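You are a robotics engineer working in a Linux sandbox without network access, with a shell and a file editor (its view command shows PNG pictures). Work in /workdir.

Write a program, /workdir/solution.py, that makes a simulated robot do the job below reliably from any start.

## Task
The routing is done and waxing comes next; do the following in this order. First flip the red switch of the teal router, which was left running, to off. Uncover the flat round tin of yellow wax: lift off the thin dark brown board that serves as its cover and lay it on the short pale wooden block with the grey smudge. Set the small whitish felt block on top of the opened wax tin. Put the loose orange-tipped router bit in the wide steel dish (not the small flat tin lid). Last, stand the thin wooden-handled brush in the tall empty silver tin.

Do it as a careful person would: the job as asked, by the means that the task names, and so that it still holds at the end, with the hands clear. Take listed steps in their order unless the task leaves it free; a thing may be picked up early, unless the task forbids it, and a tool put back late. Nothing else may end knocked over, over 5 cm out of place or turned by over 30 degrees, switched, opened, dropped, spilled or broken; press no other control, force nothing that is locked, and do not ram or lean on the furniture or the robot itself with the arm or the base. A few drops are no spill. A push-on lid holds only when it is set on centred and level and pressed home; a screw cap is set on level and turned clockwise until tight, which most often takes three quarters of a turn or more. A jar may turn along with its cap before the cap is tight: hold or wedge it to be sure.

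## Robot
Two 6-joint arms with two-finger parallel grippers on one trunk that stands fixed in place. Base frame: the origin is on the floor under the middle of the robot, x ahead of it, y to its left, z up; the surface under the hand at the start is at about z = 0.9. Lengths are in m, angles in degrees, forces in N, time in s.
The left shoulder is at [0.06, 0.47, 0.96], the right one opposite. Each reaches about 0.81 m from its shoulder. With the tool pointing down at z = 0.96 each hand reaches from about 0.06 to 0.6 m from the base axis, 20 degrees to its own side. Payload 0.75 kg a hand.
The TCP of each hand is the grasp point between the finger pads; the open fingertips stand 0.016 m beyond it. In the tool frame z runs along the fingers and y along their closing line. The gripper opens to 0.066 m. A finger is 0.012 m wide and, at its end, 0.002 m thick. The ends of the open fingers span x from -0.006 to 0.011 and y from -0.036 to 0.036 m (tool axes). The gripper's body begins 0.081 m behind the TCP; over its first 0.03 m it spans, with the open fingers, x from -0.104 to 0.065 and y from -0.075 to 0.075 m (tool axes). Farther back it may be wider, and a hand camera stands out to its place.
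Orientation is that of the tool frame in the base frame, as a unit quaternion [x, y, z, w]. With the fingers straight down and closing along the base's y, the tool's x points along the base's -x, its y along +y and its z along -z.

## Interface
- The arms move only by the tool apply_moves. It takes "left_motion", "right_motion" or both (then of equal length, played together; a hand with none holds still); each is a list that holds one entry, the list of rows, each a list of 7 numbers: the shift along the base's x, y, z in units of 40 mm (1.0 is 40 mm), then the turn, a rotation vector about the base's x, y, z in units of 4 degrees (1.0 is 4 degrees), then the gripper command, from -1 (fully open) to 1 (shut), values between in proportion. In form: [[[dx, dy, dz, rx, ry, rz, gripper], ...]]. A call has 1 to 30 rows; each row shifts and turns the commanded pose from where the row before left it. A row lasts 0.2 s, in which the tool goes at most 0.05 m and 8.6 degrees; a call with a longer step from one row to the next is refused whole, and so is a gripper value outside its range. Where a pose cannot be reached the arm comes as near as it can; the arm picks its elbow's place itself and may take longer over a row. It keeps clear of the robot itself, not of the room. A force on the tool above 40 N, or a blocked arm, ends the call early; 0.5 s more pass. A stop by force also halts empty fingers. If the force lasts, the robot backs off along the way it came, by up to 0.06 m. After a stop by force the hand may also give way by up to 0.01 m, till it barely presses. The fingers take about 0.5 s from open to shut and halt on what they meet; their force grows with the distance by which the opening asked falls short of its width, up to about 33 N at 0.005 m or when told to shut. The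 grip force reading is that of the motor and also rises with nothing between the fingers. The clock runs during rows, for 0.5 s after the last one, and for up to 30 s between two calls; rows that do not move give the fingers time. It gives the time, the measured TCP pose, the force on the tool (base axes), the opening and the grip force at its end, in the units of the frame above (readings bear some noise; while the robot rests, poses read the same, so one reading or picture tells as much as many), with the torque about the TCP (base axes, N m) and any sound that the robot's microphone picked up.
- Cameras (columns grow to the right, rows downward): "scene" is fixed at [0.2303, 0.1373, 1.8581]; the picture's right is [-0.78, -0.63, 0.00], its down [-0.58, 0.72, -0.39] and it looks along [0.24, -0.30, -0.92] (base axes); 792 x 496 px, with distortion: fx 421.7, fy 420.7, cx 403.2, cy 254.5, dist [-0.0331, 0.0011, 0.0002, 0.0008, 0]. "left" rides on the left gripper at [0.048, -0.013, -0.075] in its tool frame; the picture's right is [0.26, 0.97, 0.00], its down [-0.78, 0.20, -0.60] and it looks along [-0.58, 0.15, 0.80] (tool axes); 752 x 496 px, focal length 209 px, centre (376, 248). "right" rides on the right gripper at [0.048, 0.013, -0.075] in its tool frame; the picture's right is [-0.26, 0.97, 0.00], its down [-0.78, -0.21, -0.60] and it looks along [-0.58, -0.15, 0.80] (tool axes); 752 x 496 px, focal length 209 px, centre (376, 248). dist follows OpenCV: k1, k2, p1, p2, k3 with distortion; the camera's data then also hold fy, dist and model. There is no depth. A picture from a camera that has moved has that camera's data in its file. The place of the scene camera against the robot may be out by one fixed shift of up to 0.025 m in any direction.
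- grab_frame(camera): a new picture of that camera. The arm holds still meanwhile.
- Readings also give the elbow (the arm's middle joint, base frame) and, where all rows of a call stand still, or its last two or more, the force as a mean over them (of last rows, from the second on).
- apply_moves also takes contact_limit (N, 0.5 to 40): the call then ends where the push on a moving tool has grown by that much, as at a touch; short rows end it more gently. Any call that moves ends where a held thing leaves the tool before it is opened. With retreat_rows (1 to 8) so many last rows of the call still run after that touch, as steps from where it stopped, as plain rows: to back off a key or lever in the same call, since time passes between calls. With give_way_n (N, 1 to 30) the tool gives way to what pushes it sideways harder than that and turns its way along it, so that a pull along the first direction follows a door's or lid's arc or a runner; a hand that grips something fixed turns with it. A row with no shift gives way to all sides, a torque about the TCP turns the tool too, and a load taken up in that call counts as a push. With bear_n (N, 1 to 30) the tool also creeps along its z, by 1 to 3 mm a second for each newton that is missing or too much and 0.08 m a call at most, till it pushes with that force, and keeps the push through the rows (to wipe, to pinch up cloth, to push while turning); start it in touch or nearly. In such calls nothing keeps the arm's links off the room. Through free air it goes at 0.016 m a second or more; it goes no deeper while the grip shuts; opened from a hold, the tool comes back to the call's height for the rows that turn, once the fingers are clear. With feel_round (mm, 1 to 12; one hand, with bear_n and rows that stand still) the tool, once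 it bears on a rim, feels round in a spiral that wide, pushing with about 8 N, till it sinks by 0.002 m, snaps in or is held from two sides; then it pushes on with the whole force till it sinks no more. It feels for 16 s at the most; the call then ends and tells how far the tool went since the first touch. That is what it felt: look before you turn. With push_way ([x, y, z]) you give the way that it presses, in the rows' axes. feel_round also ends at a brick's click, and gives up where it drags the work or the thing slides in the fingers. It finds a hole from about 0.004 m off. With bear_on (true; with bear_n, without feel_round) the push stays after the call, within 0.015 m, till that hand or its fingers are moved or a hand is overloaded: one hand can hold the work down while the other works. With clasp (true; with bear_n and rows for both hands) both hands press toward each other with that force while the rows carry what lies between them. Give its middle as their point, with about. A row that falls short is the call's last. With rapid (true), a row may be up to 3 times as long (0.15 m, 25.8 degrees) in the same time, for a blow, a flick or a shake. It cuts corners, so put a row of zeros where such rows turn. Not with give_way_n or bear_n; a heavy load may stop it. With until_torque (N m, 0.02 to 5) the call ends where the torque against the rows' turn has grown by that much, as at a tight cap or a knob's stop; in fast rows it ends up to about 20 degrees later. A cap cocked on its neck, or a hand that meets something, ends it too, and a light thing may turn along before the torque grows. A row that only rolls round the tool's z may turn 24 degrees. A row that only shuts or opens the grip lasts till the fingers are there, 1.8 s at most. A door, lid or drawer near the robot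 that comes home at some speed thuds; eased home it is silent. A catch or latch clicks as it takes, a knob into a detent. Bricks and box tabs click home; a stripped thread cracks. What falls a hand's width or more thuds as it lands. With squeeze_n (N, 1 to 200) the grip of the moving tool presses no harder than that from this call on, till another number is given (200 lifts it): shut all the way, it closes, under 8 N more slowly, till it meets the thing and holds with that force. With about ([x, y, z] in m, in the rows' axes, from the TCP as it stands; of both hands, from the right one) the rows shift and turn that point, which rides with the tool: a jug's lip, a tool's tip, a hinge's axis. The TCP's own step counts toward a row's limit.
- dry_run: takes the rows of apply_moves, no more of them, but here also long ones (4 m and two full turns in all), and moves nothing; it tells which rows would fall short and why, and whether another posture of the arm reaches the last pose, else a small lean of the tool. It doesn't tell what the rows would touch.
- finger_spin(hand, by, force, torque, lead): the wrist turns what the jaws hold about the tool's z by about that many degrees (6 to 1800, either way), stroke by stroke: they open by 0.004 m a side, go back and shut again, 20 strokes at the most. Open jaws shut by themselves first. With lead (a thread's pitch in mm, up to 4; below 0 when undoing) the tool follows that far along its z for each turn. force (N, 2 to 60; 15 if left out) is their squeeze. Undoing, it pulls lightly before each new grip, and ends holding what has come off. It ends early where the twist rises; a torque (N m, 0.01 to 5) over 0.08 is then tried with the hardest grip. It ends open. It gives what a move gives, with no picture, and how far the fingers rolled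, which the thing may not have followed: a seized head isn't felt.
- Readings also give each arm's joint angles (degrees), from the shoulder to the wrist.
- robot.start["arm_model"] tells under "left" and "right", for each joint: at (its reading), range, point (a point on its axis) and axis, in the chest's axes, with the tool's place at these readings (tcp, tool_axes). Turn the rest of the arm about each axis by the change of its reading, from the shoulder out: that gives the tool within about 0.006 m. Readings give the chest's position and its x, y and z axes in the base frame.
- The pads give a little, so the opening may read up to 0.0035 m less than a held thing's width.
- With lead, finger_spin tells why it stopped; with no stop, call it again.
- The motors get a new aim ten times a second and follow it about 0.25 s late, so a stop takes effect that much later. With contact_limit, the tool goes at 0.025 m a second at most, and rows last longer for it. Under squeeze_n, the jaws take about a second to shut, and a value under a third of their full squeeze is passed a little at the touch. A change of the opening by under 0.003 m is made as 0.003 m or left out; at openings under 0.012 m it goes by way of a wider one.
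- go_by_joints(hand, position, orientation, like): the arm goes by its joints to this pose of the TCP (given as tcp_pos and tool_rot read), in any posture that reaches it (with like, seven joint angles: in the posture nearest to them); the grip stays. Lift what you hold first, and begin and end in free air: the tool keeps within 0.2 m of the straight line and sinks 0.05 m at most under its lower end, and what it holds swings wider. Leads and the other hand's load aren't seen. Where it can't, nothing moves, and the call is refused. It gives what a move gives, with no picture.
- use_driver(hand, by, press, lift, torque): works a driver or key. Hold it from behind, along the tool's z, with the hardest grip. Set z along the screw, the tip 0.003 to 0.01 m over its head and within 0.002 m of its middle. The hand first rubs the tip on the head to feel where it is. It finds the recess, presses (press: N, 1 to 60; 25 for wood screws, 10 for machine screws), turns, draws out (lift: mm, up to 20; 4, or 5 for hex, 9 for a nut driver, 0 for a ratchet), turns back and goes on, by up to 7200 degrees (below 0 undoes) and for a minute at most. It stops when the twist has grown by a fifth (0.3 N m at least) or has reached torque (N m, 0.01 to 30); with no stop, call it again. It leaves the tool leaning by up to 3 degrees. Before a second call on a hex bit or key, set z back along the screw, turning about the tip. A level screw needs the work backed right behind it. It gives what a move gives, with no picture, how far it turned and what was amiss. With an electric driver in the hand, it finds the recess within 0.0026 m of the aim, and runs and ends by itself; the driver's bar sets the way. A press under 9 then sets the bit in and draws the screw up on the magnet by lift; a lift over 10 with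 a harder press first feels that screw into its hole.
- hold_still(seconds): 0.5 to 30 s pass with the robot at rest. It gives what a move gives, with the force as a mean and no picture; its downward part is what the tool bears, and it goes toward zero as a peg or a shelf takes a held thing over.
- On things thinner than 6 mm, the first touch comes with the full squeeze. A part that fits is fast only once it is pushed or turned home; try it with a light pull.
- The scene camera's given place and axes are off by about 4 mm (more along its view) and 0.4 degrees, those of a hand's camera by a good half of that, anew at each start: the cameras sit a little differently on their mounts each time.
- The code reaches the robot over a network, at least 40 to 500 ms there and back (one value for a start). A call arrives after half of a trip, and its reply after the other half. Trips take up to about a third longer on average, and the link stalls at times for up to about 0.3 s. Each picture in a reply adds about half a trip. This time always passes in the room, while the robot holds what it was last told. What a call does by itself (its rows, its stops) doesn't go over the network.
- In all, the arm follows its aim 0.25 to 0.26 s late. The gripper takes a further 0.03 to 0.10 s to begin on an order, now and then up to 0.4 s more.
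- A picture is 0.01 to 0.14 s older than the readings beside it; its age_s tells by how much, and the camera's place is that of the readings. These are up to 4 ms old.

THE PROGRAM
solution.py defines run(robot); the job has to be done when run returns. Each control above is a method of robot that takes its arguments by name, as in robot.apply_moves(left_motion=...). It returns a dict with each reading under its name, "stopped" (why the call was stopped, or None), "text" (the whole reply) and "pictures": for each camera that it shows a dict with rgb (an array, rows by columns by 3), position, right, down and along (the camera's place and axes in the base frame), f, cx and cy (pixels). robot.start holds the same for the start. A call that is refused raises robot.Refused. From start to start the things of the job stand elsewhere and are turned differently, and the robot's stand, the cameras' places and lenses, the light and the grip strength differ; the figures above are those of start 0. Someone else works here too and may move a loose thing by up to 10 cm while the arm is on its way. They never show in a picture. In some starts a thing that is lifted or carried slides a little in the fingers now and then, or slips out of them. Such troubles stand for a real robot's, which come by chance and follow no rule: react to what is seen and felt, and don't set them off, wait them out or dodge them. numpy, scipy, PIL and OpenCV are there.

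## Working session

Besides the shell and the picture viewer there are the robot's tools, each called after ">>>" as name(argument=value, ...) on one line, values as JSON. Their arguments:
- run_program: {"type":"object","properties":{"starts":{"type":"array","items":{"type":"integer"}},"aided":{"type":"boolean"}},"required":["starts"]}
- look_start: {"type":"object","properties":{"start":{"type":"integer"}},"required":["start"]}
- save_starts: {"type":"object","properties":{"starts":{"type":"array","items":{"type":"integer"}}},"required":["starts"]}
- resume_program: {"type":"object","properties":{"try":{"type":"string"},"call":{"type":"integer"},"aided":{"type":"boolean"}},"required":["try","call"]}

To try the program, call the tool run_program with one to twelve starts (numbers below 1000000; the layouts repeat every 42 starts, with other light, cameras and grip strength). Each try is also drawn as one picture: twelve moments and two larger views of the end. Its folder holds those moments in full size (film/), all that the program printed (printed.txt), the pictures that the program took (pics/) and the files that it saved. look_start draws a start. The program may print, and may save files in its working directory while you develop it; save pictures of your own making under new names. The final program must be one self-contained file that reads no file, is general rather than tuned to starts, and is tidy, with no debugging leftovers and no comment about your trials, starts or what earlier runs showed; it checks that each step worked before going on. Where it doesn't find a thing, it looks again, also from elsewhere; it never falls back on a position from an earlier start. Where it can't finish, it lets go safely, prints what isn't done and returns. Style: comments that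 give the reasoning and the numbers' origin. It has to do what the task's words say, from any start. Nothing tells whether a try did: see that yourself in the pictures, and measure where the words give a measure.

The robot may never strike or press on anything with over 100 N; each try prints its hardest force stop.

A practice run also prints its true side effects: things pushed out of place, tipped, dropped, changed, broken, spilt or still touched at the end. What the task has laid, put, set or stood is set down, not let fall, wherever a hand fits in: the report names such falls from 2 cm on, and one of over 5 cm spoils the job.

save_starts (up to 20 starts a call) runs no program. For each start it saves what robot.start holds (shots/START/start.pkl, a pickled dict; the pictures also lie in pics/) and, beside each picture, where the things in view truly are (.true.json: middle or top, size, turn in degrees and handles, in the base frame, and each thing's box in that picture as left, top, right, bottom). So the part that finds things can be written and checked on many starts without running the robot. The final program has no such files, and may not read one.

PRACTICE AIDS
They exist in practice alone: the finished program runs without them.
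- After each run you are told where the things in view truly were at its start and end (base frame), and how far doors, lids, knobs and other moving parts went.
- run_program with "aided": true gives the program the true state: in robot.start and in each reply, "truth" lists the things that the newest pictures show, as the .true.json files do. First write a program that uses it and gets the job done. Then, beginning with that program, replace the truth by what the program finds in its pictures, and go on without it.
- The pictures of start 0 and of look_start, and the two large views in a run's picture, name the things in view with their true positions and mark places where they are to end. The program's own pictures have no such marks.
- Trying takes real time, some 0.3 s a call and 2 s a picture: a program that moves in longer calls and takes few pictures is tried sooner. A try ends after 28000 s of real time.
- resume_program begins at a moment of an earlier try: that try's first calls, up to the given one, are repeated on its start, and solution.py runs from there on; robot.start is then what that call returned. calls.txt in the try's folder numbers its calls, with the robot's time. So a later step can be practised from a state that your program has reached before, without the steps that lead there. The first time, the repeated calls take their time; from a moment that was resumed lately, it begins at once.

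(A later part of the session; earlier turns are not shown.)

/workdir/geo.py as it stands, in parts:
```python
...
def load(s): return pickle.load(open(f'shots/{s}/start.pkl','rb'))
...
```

View /workdir/v/o.png

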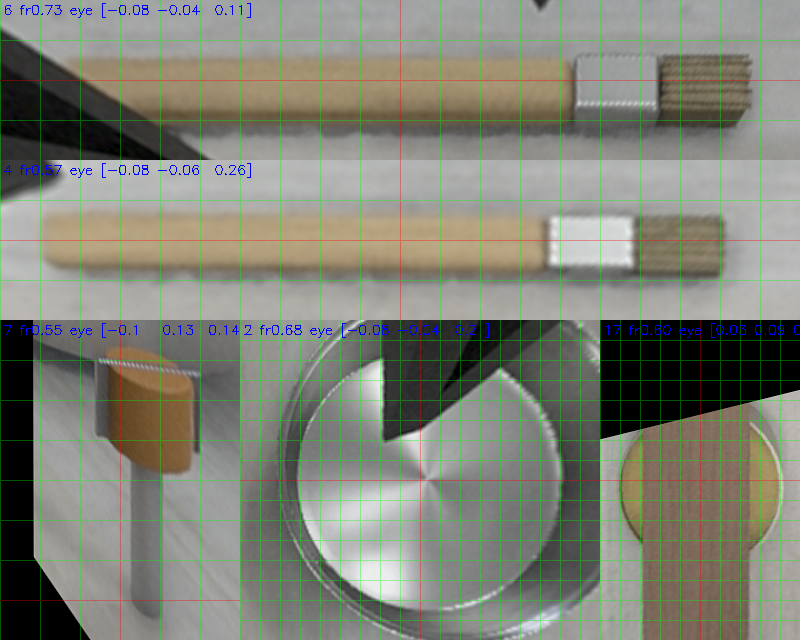

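```bash
cd /workdir; ls -la; cat geo.py kin.py
```

```text
total 112
drwxr-xr-x  7 agent agent 4096 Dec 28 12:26 .
drwxr-xr-x 22 root  root  4096 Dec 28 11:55 ..
-rw-r--r--  1 agent agent 7414 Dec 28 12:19 cal.py
-rw-r--r--  1 agent agent 1505 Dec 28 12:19 cal2.py
-rw-r--r--  1 agent agent 2762 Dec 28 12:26 colst.py
-rw-r--r--  1 agent agent 1294 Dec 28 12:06 ex1.py
-rw-r--r--  1 agent agent 1185 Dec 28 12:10 ex2.py
-rw-r--r--  1 agent agent 1277 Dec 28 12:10 ex3.py
-rw-r--r--  1 agent agent 1408 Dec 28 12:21 ex4.py
-rw-r--r--  1 agent agent 1571 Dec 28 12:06 explore_head.py
-rw-r--r--  1 agent agent 2406 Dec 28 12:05 geo.py
-rw-r--r--  1 agent agent  496 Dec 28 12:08 grid.py
-rw-r--r--  1 agent agent 1756 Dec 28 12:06 kin.py
-rw-r--r--  1 agent agent  867 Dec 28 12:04 mont.py
-rw-r--r--  1 agent agent 1280 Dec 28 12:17 outl.py
drwxr-xr-x  2 agent agent 4096 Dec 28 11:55 pics
-rw-r--r--  1 agent agent  810 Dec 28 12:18 rect.py
drwxr-xr-x  6 agent agent 4096 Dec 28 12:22 runs
-rw-r--r--  1 agent agent 1563 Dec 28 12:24 rv.py
drwxr-xr-x 42 agent agent 4096 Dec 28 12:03 shots
-rw-r--r--  1 agent agent 4305 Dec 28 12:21 solution.py
drwxr-xr-x  3 agent agent 4096 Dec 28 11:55 start0
-rw-r--r--  1 agent agent  635 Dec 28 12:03 tab.py
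drwxr-xr-x  2 agent agent 4096 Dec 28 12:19 v
-rw-r--r--  1 agent agent  835 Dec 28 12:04 zoom.py
import numpy as np, json, pickle, cv2
from scipy.spatial.transform import Rotation as Rot
from scipy.optimize import least_squares
def load(s): return pickle.load(open(f'shots/{s}/start.pkl','rb'))
def camRT(p): 
    R=np.array([p['right'],p['down'],p['along']],float).T
    u,_,vt=np.linalg.svd(R); return u@vt,np.array(p['position'],float)
def proj(p,R,t,X):
    c=(np.atleast_2d(X)-t)@R
    x,y=c[:,0]/c[:,2],c[:,1]/c[:,2]
    if 'dist' in p:
        k1,k2,p1,p2,k3=p['dist']; r2=x*x+y*y; k=1+k1*r2+k2*r2*r2+k3*r2**3
        x,y=x*k+2*p1*x*y+p2*(r2+2*x*x),y*k+p1*(r2+2*y*y)+2*p2*x*y
    return np.c_[p['f']*x+p['cx'],p.get('fy',p['f'])*y+p['cy']]
def pts(x,round_=False):
    s=np.array(x['size'])/2
    if round_:
        a=np.linspace(0,2*np.pi,48,endpoint=False)
        P=np.array([[s[0]*np.cos(b),s[1]*np.sin(b),z*s[2]] for b in a for z in(-1,1)])
    else: P=np.array([[i,j,k] for i in(-1,1) for j in(-1,1) for k in(-1,1)])*s
    return Rot.from_euler('z',x['yaw'],degrees=True).apply(P)+x['centre']
USE={'walnut scrap':0,'maple offcut':0,'hard felt block':0,'open wax tin':1,'brush tin':1,'glue brush':0,'widest router bit':1,'steel parts dish':1}
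def fit(p,things,use=USE,prior=0.02,verbose=False):
    R0,t0=camRT(p); H,W=(496,792 if 'dist' in p else 752)
    T=[x for x in things if x['name'] in use and 'box' in x and x.get('tilt',0)==0]
    def res(v,split=False):
        R=Rot.from_rotvec(v[3:]).as_matrix()@R0; t=t0+v[:3]; r=[]
        for x in T:
            uv=proj(p,R,t,pts(x,use[x['name']])); b=np.array(x['box'],float)
            e=np.r_[uv.min(0),uv.max(0)]-b
            ok=np.array([b[0]>1,b[1]>1,b[2]<W-2,b[3]<H-2]); 
            r.append(e*ok)
        if split: return {x['name']:np.round(e,1) for x,e in zip(T,r)}
        return np.r_[np.concatenate(r),v[:3]/prior*0.5]
    if len(T)<2: return None
    o=least_squares(res,np.zeros(6),loss='soft_l1',f_scale=0.7)
    if verbose: print(res(o.x,True))
    return o.x,np.sqrt(np.mean(o.fun**2)),len(T)
if __name__=='__main__':
    np.set_printoptions(precision=1,suppress=True,linewidth=200)
    for s in range(40):
        d=load(s); o=f'{s:2d}'
        for c in('scene','left','right'):
            th=json.load(open(f'shots/{s}/pics/000_{c}.true.json'))['things']
            r=fit(d['pictures'][c],th,verbose=s<1)
            if r: o+=f' | {c} {r[0][:3]*1000} {np.degrees(r[0][3:])} rms {r[1]:.1f} n{r[2]}'
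        print(o)
import numpy as np
from scipy.spatial.transform import Rotation as Rot
def rz(a): c,s=np.cos(a),np.sin(a); return np.array([[c,-s,0],[s,c,0],[0,0,1.]])
def ry(a): c,s=np.cos(a),np.sin(a); return np.array([[c,0,s],[0,1.,0],[-s,0,c]])
L1,L2,L3,OFF=0.30585,0.3,0.1998,np.radians(11.227)
def sh(hand): return np.array([0.06,0.47 if hand=='left' else -0.47,0.96])
def fk(hand,q):
    "q: 6 joint angles rad"
    s=-1 if hand=='left' else 1
    A=rz(s*q[0]); e=sh(hand)+A@ry(q[1]+OFF)[:,2]*L1
    B=A@ry(q[1]+q[2]); w=e+B[:,2]*L2
    R=B@rz(s*q[3])@ry(q[4])@rz(s*q[5])
    return w+R[:,2]*L3,R
def ik(hand,p,R):
    s=-1 if hand=='left' else 1
    w=p-R[:,2]*L3-sh(hand); d=np.linalg.norm(w)
    if d>L1+L2-0.002: return None
    az=np.arctan2(w[1],w[0]); pol=np.arctan2(np.hypot(w[0],w[1]),w[2])
    a=np.arccos((L1**2+d*d-L2**2)/(2*L1*d)); b=np.arccos((L2**2+d*d-L1**2)/(2*L2*d))
    q2=pol-a-OFF; q3=pol+b-q2
    M=(rz(az)@ry(pol+b)).T@R
    q5=np.arccos(np.clip(M[2,2],-1,1)); q4=np.arctan2(M[1,2],M[0,2]); q6=np.arctan2(M[2,1],-M[2,0])
    return np.array([s*az,q2,q3,s*q4,q5,s*q6])
def q6(j): return np.radians([j[i] for i in(0,1,3,4,5,6)])
def tool(az,tilt,roll=0):
    "fingers lean by tilt from straight down towards azimuth az; roll about own z"
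    return rz(np.radians(az))@ry(np.radians(180-tilt))@rz(np.radians(roll))
if __name__=='__main__':
    from geo import load
    for s in range(0,40,5):
        d=load(s)
        for h in('left','right'):
            q=q6(d['arm_model'][h]['at']); p,R=fk(h,q)
            print(s,h,np.round((p-d[h+'_tcp_pos'])*1e3,1),np.round(np.degrees(Rot.from_matrix(R.T@Rot.from_quat(d[h+'_tool_rot']).as_matrix()).magnitude()),2),np.abs(ik(h,p,R)-q).max().round(6),d['chest position'],d['arm_model'][h]['range'][5])
```

```bash
cd /workdir; cat explore_head.py; cat cal.py; cat cal2.py; cat grid.py zoom.py; ls runs runs/*; ls shots/0 shots/0/pics
```

```text
import pickle,time
class Ex:
    def __init__(s,robot):
        s.r=robot; s.last=robot.start; s.log=[('start',robot.start,None)]
        s.cmd={h:[np.array(robot.start[h+'_tcp_pos']),Rot.from_quat(robot.start[h+'_tool_rot']).as_matrix()] for h in('left','right')}
        s.g={'left':-1,'right':-1}
    def rows(s,h,p,R,n):
        p0,R0=s.cmd[h]; rv=np.degrees(Rot.from_matrix(R@R0.T).as_rotvec())
        return [[*((p-p0)/n/0.04),*(rv/n/4),s.g[h]] for _ in range(n)]
    def go(s,tag,v=0.03,w=6,still=2,kw={},**goal):
        n=1
        for h,(p,R) in goal.items():
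            p0,R0=s.cmd[h]
            n=max(n,int(np.ceil(np.linalg.norm(np.array(p)-p0)/v)),int(np.ceil(np.degrees(Rot.from_matrix(R@R0.T).magnitude())/w)))
        a={h+'_motion':[[[float(x) for x in r] for r in s.rows(h,np.array(p),R,n)]+[[0,0,0,0,0,0,s.g[h]]]*still] for h,(p,R) in goal.items()}
        t=time.time(); r=s.r.apply_moves(**a,**kw); s.last=r
        for h,(p,R) in goal.items():
            s.cmd[h]=[np.array(p,float),R]
            print(tag,h,'n',n,'t',r['t'],'real %.1f'%(time.time()-t),'err',np.round((np.array(r[h+'_tcp_pos'])-p)*1e3,1),np.round(np.degrees(Rot.from_matrix(Rot.from_quat(r[h+'_tool_rot']).as_matrix()@R.T).as_rotvec()),1),'F',r[h+'_contact_force'],'q',r[h+'_joint angles'],r['stopped'],list(r.get('pictures',{})))
        s.log.append((tag,r,{h:[x.copy() for x in s.cmd[h]] for h in s.cmd})); return r
    def pic(s,tag,cam):
        r=s.r.grab_frame(camera=cam); s.log.append((tag,r,None)); return r
    def save(s): pickle.dump(s.log,open('log.pkl','wb'))
import pickle,cv2,numpy as np,sys
from geo import *
from kin import *
def box_edges(size,eye,step=0.006):
    h=np.array(size)/2; P=[];T=[]
    for a in range(3):
        b,c=(a+1)%3,(a+2)%3
        for sb in(-1,1):
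            for sc in(-1,1):
                if sb*eye[b]>h[b] or sc*eye[c]>h[c]:
                    n=max(1,int(size[a]/step)-1); p=np.zeros((n,3)); p[:,a]=(np.arange(n)-(n-1)/2)*step; p[:,b]=sb*h[b]; p[:,c]=sc*h[c]
                    P.append(p); T.append(np.tile(np.eye(3)[a],(n,1)))
    return np.vstack(P),np.vstack(T)
def cyl_edges(r,h,eye,step=0.006,foot=True):
    a=np.linspace(0,2*np.pi,int(2*np.pi*r/step)+6,endpoint=False); u=np.c_[np.cos(a),np.sin(a),0*a]; t=np.c_[-np.sin(a),np.cos(a),0*a]
    P=[u*r+[0,0,h/2]];T=[t]; vis=u@eye>r
    if foot:
        P.append(u[vis]*r-[0,0,h/2]);T.append(t[vis]); d=np.hypot(*eye[:2])
        if d>r:
            for s in(-1,1):
                b=np.arctan2(eye[1],eye[0])+s*np.arccos(r/d); z=np.arange(-h/2+step/2,h/2,step)
                P.append(np.c_[0*z+r*np.cos(b),0*z+r*np.sin(b),z]);T.append(np.tile([0,0,1.],(len(z),1)))
    return np.vstack(P),np.vstack(T)
def hit(eye,X,x):
    R=rz(np.radians(x['yaw'])); o=(eye-x['centre'])@R; d=(X-eye)@R; h=np.array(x['size'])/2
    with np.errstate(all='ignore'):
        a,b=(-h-o)/d,(h-o)/d
    t0,t1=np.minimum(a,b).max(1),np.maximum(a,b).min(1)
    return (t0<t1)&(t0<0.97)&(t1>0)
def model(things,eye):
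    P=[];T=[];N=[]
    for x in things:
        n=x['name']
        if 'size' not in x: continue
        R=rz(np.radians(x['yaw'])); e=(eye-x['centre'])@R
        if n in('walnut scrap','maple offcut','hard felt block'): p,t=box_edges(x['size'],e)
        elif n=='brush tin': p,t=cyl_edges(0.034,0.085,e)
        elif n=='open wax tin': p,t=cyl_edges(0.042,0.03,e)
        elif n=='steel parts dish': p,t=cyl_edges(0.074,0.042,e,foot=False)
        elif n=='widest router bit': p,t=cyl_edges(0.009,0.025,e-[0,0,0.0175],0.003); p=p+[0,0,0.0175]
        elif n=='glue brush': p,t=box_edges([0.17,0.014,0.007],e)
        else: continue
        p=p@R.T+x['centre']; t=t@R.T; ok=np.ones(len(p),bool)
        for y in things:
            if y is not x and 'size' in y: ok&=~hit(eye,p,y)
        P.append(p[ok]);T.append(t[ok]);N+=[n]*ok.sum()
    return np.vstack(P),np.vstack(T),np.array(N)
def feat(p):
    f=cv2.GaussianBlur(p['rgb'].astype(np.float32),(0,0),0.7); L=f.mean(2); m=np.median(f[L>np.percentile(L,60)],0); f=f/m
    return np.dstack([f.mean(2),2.5*(f[...,0]-f[...,1]),2.5*(f[...,1]-f[...,2])]).astype(np.float32)
def edgefit(p,things,R,t,ws=(10,6,4,3,2,2),out=None):
    F=feat(p); R0,t0=R,t; v=np.zeros(6); H,W=F.shape[:2]
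    dark=cv2.dilate(cv2.morphologyEx((F[...,0]<0.3).astype(np.uint8),cv2.MORPH_OPEN,np.ones((7,7))),np.ones((9,9)))
    for w in ws:
        R=Rot.from_rotvec(v[3:]).as_matrix()@R0; t=t0+v[:3]
        P,T,N=model(things,t); ok=(P-t)@R[:,2]>0.03; P,T,N=P[ok],T[ok],N[ok]
        uv=proj(p,R,t,P); d=proj(p,R,t,P+T*1e-4)-uv; d/=np.linalg.norm(d,axis=1)[:,None]; n=np.c_[-d[:,1],d[:,0]]
        ok=(uv[:,0]>3)&(uv[:,0]<W-4)&(uv[:,1]>3)&(uv[:,1]<H-4); ok[ok]=dark[uv[ok,1].astype(int),uv[ok,0].astype(int)]==0
        P,uv,d,n,N=P[ok],uv[ok],d[ok],n[ok],N[ok]
        s=np.arange(-w-1,w+1.1,0.5); pr=0
        for k in(-1.5,0,1.5):
            q=(uv[:,None]+n[:,None]*s[None,:,None]+d[:,None]*k-0.5*OFFS).astype(np.float32); pr=pr+cv2.remap(F,q[...,0],q[...,1],cv2.INTER_LINEAR)/3
        g=np.linalg.norm(pr[:,4:]-pr[:,:-4],axis=2); s=s[2:-2]
        i=np.argmax(np.sqrt(g)*np.exp(-0.5*(s/w)**2),1); ar=np.arange(len(i))
        for _ in range(3):
            i=np.clip(i,1,len(s)-2); i=i+np.argmax(np.c_[g[ar,i-1],g[ar,i],g[ar,i+1]],1)-1
        ok=(i>0)&(i<len(s)-1)&(g[ar,i]>0.04); i=np.clip(i,1,len(s)-2); a,b,c=g[ar,i-1],g[ar,i],g[ar,i+1]
        off=s[i]+0.25*np.clip((a-c)/(a-2*b+c-1e-9),-2,2); m=(uv*n).sum(1)+off
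        def res(v): return np.r_[((proj(p,Rot.from_rotvec(v[3:]).as_matrix()@R0,t0+v[:3],P[ok])*n[ok]).sum(1)-m[ok]),v[:3]/0.02]
        o=least_squares(res,v,loss='cauchy',f_scale=max(0.7,w/4),x_scale=[1e-3]*3+[5e-3]*3); v=o.x
    R=Rot.from_rotvec(v[3:]).as_matrix()@R0; t=t0+v[:3]; C=np.linalg.inv(o.jac.T@o.jac)*4
    inl=np.abs(o.fun[:-3])<1
    if out is not None:
        im=p['rgb'][:,:,::-1].copy()
        for q in proj(p,R,t,P): cv2.circle(im,(int(q[0]),int(q[1])),0,(0,255,0),1)
        out.append(im)
    return R,t,inl.sum()/len(P),len(P),C
OFFS=1
def boxfit(p,things):
    R0,t0=camRT(p); T=[x for x in things if x['name'] in USE and 'box' in x]; H,W=p['rgb'].shape[:2]
    def res(v):
        R=Rot.from_rotvec(v[3:]).as_matrix()@R0; t=t0+v[:3]; r=[np.zeros(1)]
        for x in T:
            P=pts(x,USE[x['name']]); b=np.array(x['box'],float)
            if ((P-t0)@R0[:,2]).min()<0.03: continue
            uv=proj(p,R,t,P); e=np.r_[uv.min(0),uv.max(0)]-b; e*=np.array([b[0]>1,b[1]>1,b[2]<W-2,b[3]<H-2])
            sg=e*[1,1,-1,-1]; r.append(np.where(sg<0,np.sign(e)*np.sqrt(np.log1p(e*e)),e))
        return np.r_[np.concatenate(r),v[:3]/0.006,v[3:]/0.06]
    v=least_squares(res,np.zeros(6),loss='soft_l1').x
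    return Rot.from_rotvec(v[3:]).as_matrix()@R0,t0+v[:3]
def coarse(p,things,pivot):
    F=feat(p); R0,t0=camRT(p); H,W=F.shape[:2]
    P,T,N=model(things,t0); ok=(P-t0)@R0[:,2]>0.05; P,T=P[ok],T[ok]
    uv=proj(p,R0,t0,P); d=proj(p,R0,t0,P+T*1e-4)-uv; d/=np.linalg.norm(d,axis=1)[:,None]; n=np.c_[-d[:,1],d[:,0]]
    ok=(uv[:,0]>3)&(uv[:,0]<W-4)&(uv[:,1]>3)&(uv[:,1]<H-4); P,n=P[ok],n[ok].astype(np.float32)
    G=cv2.GaussianBlur(F,(0,0),1.2); gx=cv2.Sobel(G,-1,1,0)/8; gy=cv2.Sobel(G,-1,0,1)/8
    if 'dist' in p:
        g=np.arange(-0.03,0.031,0.003); C=[(R0,t0+[a,b,0]) for a in g for b in g]
    else:
        g=np.radians(np.arange(-7,7.1,1.0)); E=Rot.from_rotvec([[a,b,c] for a in g for b in g for c in g if a*a+b*b+c*c<0.02]).as_matrix(); C=[(e@R0,pivot+e@(t0-pivot)) for e in E]
    uv=np.array([proj(p,R,t,P) for R,t in C],np.float32)-0.5
    X=cv2.remap(gx,uv[...,0],uv[...,1],1); Y=cv2.remap(gy,uv[...,0],uv[...,1],1)
    a=np.linalg.norm(X*n[:,:1]+Y*n[:,1:],axis=2); b=np.linalg.norm(X*n[:,1:]-Y*n[:,:1],axis=2)
    sc=(np.maximum(a-b,0)/(a+0.02)).mean(1); return C[np.argmax(sc)]
if __name__=='__main__':
    np.set_printoptions(precision=1,suppress=True,linewidth=200)
    log=pickle.load(open(sys.argv[1]+'/log.pkl','rb')); D=[]; ims=[]
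    allt={x['name']:x for x in log[0][1]['truth']}
    for tag,r,c in log:
        if 'left_tcp_pos' in r: last=r
        if tag in('cal','scene'):
            h,p=list(r['pictures'].items())[0]
            R,t=coarse(p,list(allt.values()),np.array(last.get(h+'_tcp_pos',0))); R,t,fr,n,C=edgefit(p,list(allt.values()),R,t,ws=(5,4,3,2,2),out=ims); R0,t0=camRT(p)
            if h=='scene': print('scene',(t-t0)*1e3,np.degrees(Rot.from_matrix(R@R0.T).as_rotvec()),fr,n); continue
            q=q6(last[h+'_joint angles']); P=np.array(last[h+'_tcp_pos']); Q=Rot.from_quat(last[h+'_tool_rot']).as_matrix(); E=R@R0.T
            dP=t+E@(P-t0)-P; rv=Rot.from_matrix(E).as_rotvec()
            0 and print(len(ims)-1,h,np.degrees(q),'dTCP',dP*1e3,'rot',np.degrees(rv),'tool',np.degrees(rv@Q),'%.2f'%fr,n,'sd',np.sqrt(np.diag(C))[:3]*1e3)
            D.append(dict(h=h,q=q,R0=R0,t0=t0,R=R,t=t,C=C,fr=fr,P=P,Q=Q,F=last[h+'_contact_force']))
    pickle.dump(D,open(sys.argv[1]+'/cal.pkl','wb'))
    for i,im in enumerate(ims): cv2.imwrite(f'v/c{i}.png',im)
import pickle,sys,numpy as np
from kin import *
from scipy.optimize import least_squares
np.set_printoptions(precision=1,suppress=True,linewidth=200)
D=pickle.load(open(sys.argv[1]+'/cal.pkl','rb'))
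for h in('left','right'):
    S=[d for d in D if d['h']==h and d['fr']>0.65]; print(h,len(S),'of',sum(d['h']==h for d in D))
    def pred(d,v,mode):
        P,Q=fk(h,d['q']); c=(d['t0']-P)@Q+v[6:9]*0.002; Rc=Q.T@d['R0']@Rot.from_rotvec(v[9:12]*0.003).as_matrix()
        if mode=='joint': P2,Q2=fk(h,d['q']+np.radians(v[:6])*2)
        elif mode=='tool': Q2=Q@Rot.from_rotvec(v[:3]*0.04).as_matrix(); P2=P+Q@v[3:6]*0.004
        elif mode=='base': Q2=Rot.from_rotvec(v[:3]*0.04).as_matrix()@Q; P2=P+v[3:6]*0.004
        elif mode=='jrot': _,Q2=fk(h,d['q']+np.radians(v[:6])*2); P2=P
        P2=P2+v[12:15]*0.003
        return Q2@Rc,P2+Q2@c
    for mode in('joint','tool','base','jrot'):
        def res(v,raw=False):
            r=[]
            for d in S:
                R,t=pred(d,v,mode); e=np.r_[t-d['t'],Rot.from_matrix(R@d['R'].T).as_rotvec()]
                C=d['C']+np.diag([0.0007**2]*3+[0.002**2]*3)
                r.append(np.r_[(e[:3]+np.cross(e[3:],d['P']-t))*1e3,np.degrees(e[3:])] if raw else np.linalg.solve(np.linalg.cholesky(C),e))
            return np.array(r) if raw else np.r_[np.concatenate(r),v]
        o=least_squares(res,np.zeros(15),loss='soft_l1'); print(' ',mode,'cost %.1f'%o.cost,o.x[:6]*2,o.x[6:9]*2,o.x[12:]*3,'med resid',np.median(np.abs(res(o.x,True)),0).round(2))
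import cv2,sys,numpy as np
out=sys.argv[1]; n=int(sys.argv[2]); sc=float(sys.argv[3]); ims=[]
for f in sys.argv[4:]:
    im=cv2.imread(f); im=cv2.copyMakeBorder(im,0,max(0,496-im.shape[0]),0,max(0,792-im.shape[1]),0)[:496,:792]
    im=cv2.resize(im,None,fx=sc,fy=sc,interpolation=cv2.INTER_AREA); cv2.putText(im,f.split('/')[-1][:-4],(5,20),0,0.6,(0,255,0),2); ims.append(im)
while len(ims)%n: ims.append(ims[0]*0)
cv2.imwrite(out,np.vstack([np.hstack(ims[i:i+n]) for i in range(0,len(ims),n)]))
import pickle,numpy as np,cv2,sys,json
from mont import load
name=sys.argv[1]; cam=sys.argv[2]; half=int(sys.argv[3]); sc=int(sys.argv[4]); ss=eval(sys.argv[5]); ncol=int(sys.argv[6])
ims=[]
for s in ss:
    im=load(s)['pictures'][cam]['rgb'][:,:,::-1]
    t={x['name']:x for x in json.load(open(f'shots/{s}/pics/000_{cam}.true.json'))['things']}
    if name not in t: continue
    b=t[name]['box']; cx,cy=(b[0]+b[2])//2,(b[1]+b[3])//2
    im=cv2.copyMakeBorder(np.ascontiguousarray(im),half,half,half,half,cv2.BORDER_CONSTANT)
    c=im[cy:cy+2*half,cx:cx+2*half]
    c=cv2.resize(c,None,fx=sc,fy=sc,interpolation=cv2.INTER_CUBIC)
    cv2.putText(c,str(s),(5,20),0,0.6,(0,255,0),2)
    ims.append(c)
while len(ims)%ncol: ims.append(ims[0]*0)
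cv2.imwrite('v/z.png',np.vstack([np.hstack(ims[i:i+ncol]) for i in range(0,len(ims),ncol)]))
runs:
003_start0
004_start13
005_start13
006_start2

runs/003_start0:
calls.txt
film
film.png
log.pkl
pics
printed.txt
solution.py

runs/004_start13:
calls.txt
film
film.png
pics
printed.txt
solution.py

runs/005_start13:
cal.pkl
calls.txt
film
film.png
log.pkl
pics
printed.txt
solution.py

runs/006_start2:
cal.pkl
calls.txt
film
film.png
log.pkl
pics
printed.txt
solution.py
shots/0:
pics
start.pkl

shots/0/pics:
000_left.json
000_left.png
000_left.true.json
000_right.json
000_right.png
000_right.true.json
000_scene.json
000_scene.png
000_scene.true.json
```

```bash
cd /workdir; python3 grid.py v/g.png 2 1 shots/0/pics/000_scene.png shots/13/pics/000_scene.png shots/21/pics/000_scene.png shots/26/pics/000_scene.png; python3 -c "
import json
for x in json.load(open('shots/0/pics/000_scene.true.json'))['things']: print(x)
"; cat rv.py colst.py tab.py; ls runs/006_start2/pics
```

```text
{'name': 'router switch', 'centre': [0.504, -0.05, 1.04], 'moves': 'turns', 'axis': [0.0, 1.0, 0.0], 'pivot': [0.514, -0.05, 1.035], 'now': 24.0, 'shut_open': [-24.0, 24.0], 'box': [353, 268, 364, 278]}
{'name': 'walnut scrap', 'centre': [0.46, 0.14, 0.936], 'size': [0.14, 0.05, 0.012], 'yaw': -90.0, 'tilt': 0, 'foot_top_z': [0.93, 0.942], 'box': [287, 346, 338, 401]}
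{'name': 'maple offcut', 'centre': [0.661, 0.181, 0.91], 'size': [0.16, 0.058, 0.02], 'yaw': -21.0, 'tilt': 0, 'foot_top_z': [0.9, 0.92], 'box': [219, 289, 272, 363]}
{'name': 'hard felt block', 'centre': [0.534, 0.04, 0.91], 'size': [0.065, 0.045, 0.02], 'yaw': -141.0, 'tilt': 0, 'foot_top_z': [0.9, 0.92], 'box': [313, 302, 342, 324]}
{'name': 'open wax tin', 'centre': [0.46, 0.14, 0.915], 'size': [0.084, 0.084, 0.03], 'yaw': -90.0, 'tilt': 0, 'foot_top_z': [0.9, 0.93], 'box': [300, 347, 341, 388]}
{'name': 'widest router bit', 'centre': [0.365, -0.176, 0.93], 'size': [0.018, 0.018, 0.06], 'yaw': -23.0, 'tilt': 0, 'foot_top_z': [0.9, 0.96], 'box': [440, 277, 449, 290]}
{'name': 'steel parts dish', 'centre': [0.428, -0.304, 0.921], 'size': [0.15, 0.146, 0.042], 'yaw': -176.0, 'tilt': 0, 'foot_top_z': [0.9, 0.942], 'box': [424, 202, 486, 258]}
{'name': 'glue brush', 'centre': [0.52, -0.188, 0.904], 'size': [0.172, 0.015, 0.009], 'yaw': 176.0, 'tilt': 0, 'foot_top_z': [0.9, 0.909], 'box': [369, 225, 423, 272]}
{'name': 'brush tin', 'centre': [0.727, -0.248, 0.942], 'size': [0.068, 0.068, 0.085], 'yaw': -32.0, 'tilt': 0, 'foot_top_z': [0.9, 0.985], 'box': [331, 157, 362, 198]}
{'name': 'blue-banded battery', 'centre': [0.55, -0.05, 1.099], 'size': [0.068, 0.1, 0.046], 'yaw': -90.0, 'tilt': 0, 'foot_top_z': [1.076, 1.122], 'box': [307, 219, 368, 278]}
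{'name': 'plunge router', 'centre': [0.55, -0.05, 1.005], 'size': [0.2, 0.096, 0.142], 'yaw': -90.0, 'tilt': 0, 'foot_top_z': [0.934, 1.076], 'handles': [[0.55, 0.03, 0.985], [0.55, -0.13, 0.985]], 'box': [309, 233, 378, 307]}
{'name': 'router base', 'centre': [0.549, -0.051, 0.912], 'moves': 'slides', 'axis': [0.0, 0.0, 1.0], 'now': -0.0, 'shut_open': [0.0, 0.014], 'box': [326, 273, 372, 303]}
import pickle,cv2,numpy as np,sys
from geo import *
log=pickle.load(open('runs/006_start2/log.pkl','rb')); D=pickle.load(open('runs/006_start2/cal.pkl','rb'))
pics=[list(r['pictures'].values())[0] for tag,r,c in log if tag=='cal']
def plane(i,O,U,V,ur,vr,res=0.0005,g=0.02,gam=0.55):
    p=pics[i-1]; d=D[i-1]
    a,b=np.meshgrid(np.arange(*ur,res),np.arange(vr[1],vr[0],-res)); X=np.array(O)+a[...,None]*U+b[...,None]*V
    uv=proj(p,d['R'],d['t'],X.reshape(-1,3)).reshape(*a.shape,2).astype(np.float32)-0.5
    im=cv2.remap(p['rgb'][:,:,::-1].copy(),uv[...,0],uv[...,1],cv2.INTER_CUBIC); im=(255*(im/255.)**gam).astype(np.uint8); o=im.copy()
    for k in np.arange(np.ceil(ur[0]/g),ur[1]/g): x=int(round((k*g-ur[0])/res)); cv2.line(o,(x,0),(x,2000),(0,255,0) if k else (0,0,255),1)
    for k in np.arange(np.ceil(vr[0]/g),vr[1]/g): y=int(round((vr[1]-k*g)/res)); cv2.line(o,(0,y),(2000,y),(0,255,0) if k else (0,0,255),1)
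    im=cv2.addWeighted(im,0.65,o,0.35,0); cv2.putText(im,f'{i} fr{d["fr"]:.2f} eye {np.round(d["t"]-O,2)}',(3,14),0,0.45,(255,0,0),1); return im
if __name__=='__main__':
    X,Y,Z=np.eye(3); O=[0.55,-0.05,0.9]
    a=[plane(7,O,-Y,Z,(-0.12,0.12),(-0.03,0.26)),plane(10,O,X,Z,(-0.09,0.09),(-0.03,0.26)),plane(18,O,X,Z,(-0.09,0.09),(-0.03,0.26))]
    b=[plane(8,[0.5,-0.05,0.9],-Y,Z,(-0.12,0.12),(-0.03,0.26)),plane(9,np.add(O,[0,0,0.008]),X,Y,(-0.09,0.09),(-0.145,0.145)),plane(18,np.add(O,[0,0,0.008]),X,Y,(-0.09,0.09),(-0.145,0.145))]
    cv2.imwrite('v/o.png',np.vstack([np.hstack([x[:580] for x in a]),np.hstack([x[:580] for x in b])]))
import pickle,cv2,numpy as np
from geo import *
from kin import *
import cal
np.set_printoptions(precision=2,suppress=True,linewidth=200)
def lab(rgb):
    g=np.log(rgb+6.0); return np.stack([g.mean(-1),g[...,0]-g[...,1],g[...,1]-g[...,2]],-1)
def samp(p,R,t,X):
    uv=proj(p,R,t,X)-0.5; H,W=p['rgb'].shape[:2]; ok=((X-t)@R[:,2]>0.03)&(uv[:,0]>1)&(uv[:,0]<W-2)&(uv[:,1]>1)&(uv[:,1]<H-2)
    uv=uv[ok].round().astype(int); return p['b'][uv[:,1],uv[:,0]]
def rect(x0,x1,w,z): return np.array([[a,b,z] for a in np.linspace(x0,x1,7) for b in np.linspace(-w,w,3)])
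PATCH={'walnut':('walnut scrap',rect(-.06,.06,.018,.006)),'maple':('maple offcut',np.r_[rect(-.07,-.04,.02,.01),rect(.04,.07,.02,.01)]),'smudge':('maple offcut',rect(-.012,.012,.006,.01)),
'felt':('hard felt block',rect(-.025,.025,.015,.01)),'handle':('glue brush',rect(-.075,.03,.002,.004)),'ferrule':('glue brush',rect(.05,.058,.002,.004)),'bristle':('glue brush',rect(.07,.08,.002,.003)),
'orange':('widest router bit',rect(-.004,.004,.005,.03)),'wax':('open wax tin',np.r_[rect(-.01,.01,0,.012)+[0,.032,0],rect(-.01,.01,0,.012)-[0,.032,0]]),
'dish':('steel parts dish',rect(-.05,.05,.04,.02)),'tin':('brush tin',rect(-.02,.02,.02,.04)),'batt':('blue-banded battery',rect(-.025,.025,.04,.023))}
def stats(p,R,t,things,out):
    p['b']=lab(cv2.GaussianBlur(p['rgb'].astype(np.float32),(0,0),0.8)); T={x['name']:x for x in things}
    for k,(n,P) in PATCH.items():
        if n not in T: continue
        x=T[n]; X=P@rz(np.radians(x['yaw'])).T+x['centre']; c=samp(p,R,t,X)
        a,b=np.meshgrid(np.linspace(-.13,.13,25),np.linspace(-.13,.13,25)); B=samp(p,R,t,np.c_[a.ravel()+x['centre'][0],b.ravel()+x['centre'][1],0*a.ravel()+.9])
        if len(c)<len(X) or len(B)<100: continue
        B=B[B[:,0]>np.percentile(B[:,0],80)-0.35]; v=np.median(c,0)-np.median(B,0)
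        if v[0]<-1.0 and k not in('batt','tin','dish','walnut') or v[0]<-1.3 and k=='walnut': continue
        out.setdefault(k,[]).append(v)
        out.setdefault('table iqr',[]).append(np.percentile(B,84,axis=0)/2-np.percentile(B,16,axis=0)/2)
S={};Hn={}
for s in range(40):
    p=load(s)['pictures']['scene']; th=json.load(open(f'shots/{s}/pics/000_scene.true.json'))['things']
    R,t=cal.coarse(p,th,0); R,t,fr,n,C=cal.edgefit(p,th,R,t,ws=(4,3,2,2)); stats(p,R,t,th,S)
for run in('runs/005_start13','runs/006_start2'):
    log=pickle.load(open(run+'/log.pkl','rb')); D=pickle.load(open(run+'/cal.pkl','rb'))
    for p,d in zip([list(r['pictures'].values())[0] for tag,r,c in log if tag=='cal'],D): stats(p,d['R'],d['t'],log[0][1]['truth'],Hn)
for k in S:
    for nm,O in(('scene',S),('hand',Hn)):
        v=np.array(O[k]); print(k,nm,len(v),'med',np.median(v,0),'p5',np.percentile(v,5,axis=0),'p95',np.percentile(v,95,axis=0))
import json,pickle,numpy as np,sys
names=['router switch','plunge router','walnut scrap','open wax tin','maple offcut','hard felt block','widest router bit','steel parts dish','glue brush','brush tin']
D={}
for s in range(40):
    t=json.load(open(f'shots/{s}/pics/000_scene.true.json'))
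    D[s]={x['name']:x for x in t['things']}
alln=set(n for s in D for n in D[s]); print(alln)
for n in names:
    print('==',n)
    for s in D:
        x=D[s].get(n)
        if x is None: print(s,None); continue
        print(s,x['centre'],x.get('size',x.get('axis')),x.get('yaw',x.get('now')),x.get('tilt',x.get('pivot')),x.get('foot_top_z',''))
000_left.json
000_left.png
000_right.json
000_right.png
000_scene.json
000_scene.png
002_scene.json
002_scene.png
004_right.json
004_right.png
006_right.json
006_right.png
009_right.json
009_right.png
011_right.json
011_right.png
014_right.json
014_right.png
016_right.json
016_right.png
018_right.json
018_right.png
021_right.json
021_right.png
023_right.json
023_right.png
026_right.json
026_right.png
028_right.json
028_right.png
031_right.json
031_right.png
033_right.json
033_right.png
036_right.json
036_right.png
038_left.json
038_left.png
041_left.json
041_left.png
043_left.json
043_left.png
045_left.json
045_left.png
048_left.json
048_left.png
050_left.json
050_left.png
053_left.json
053_left.png
```

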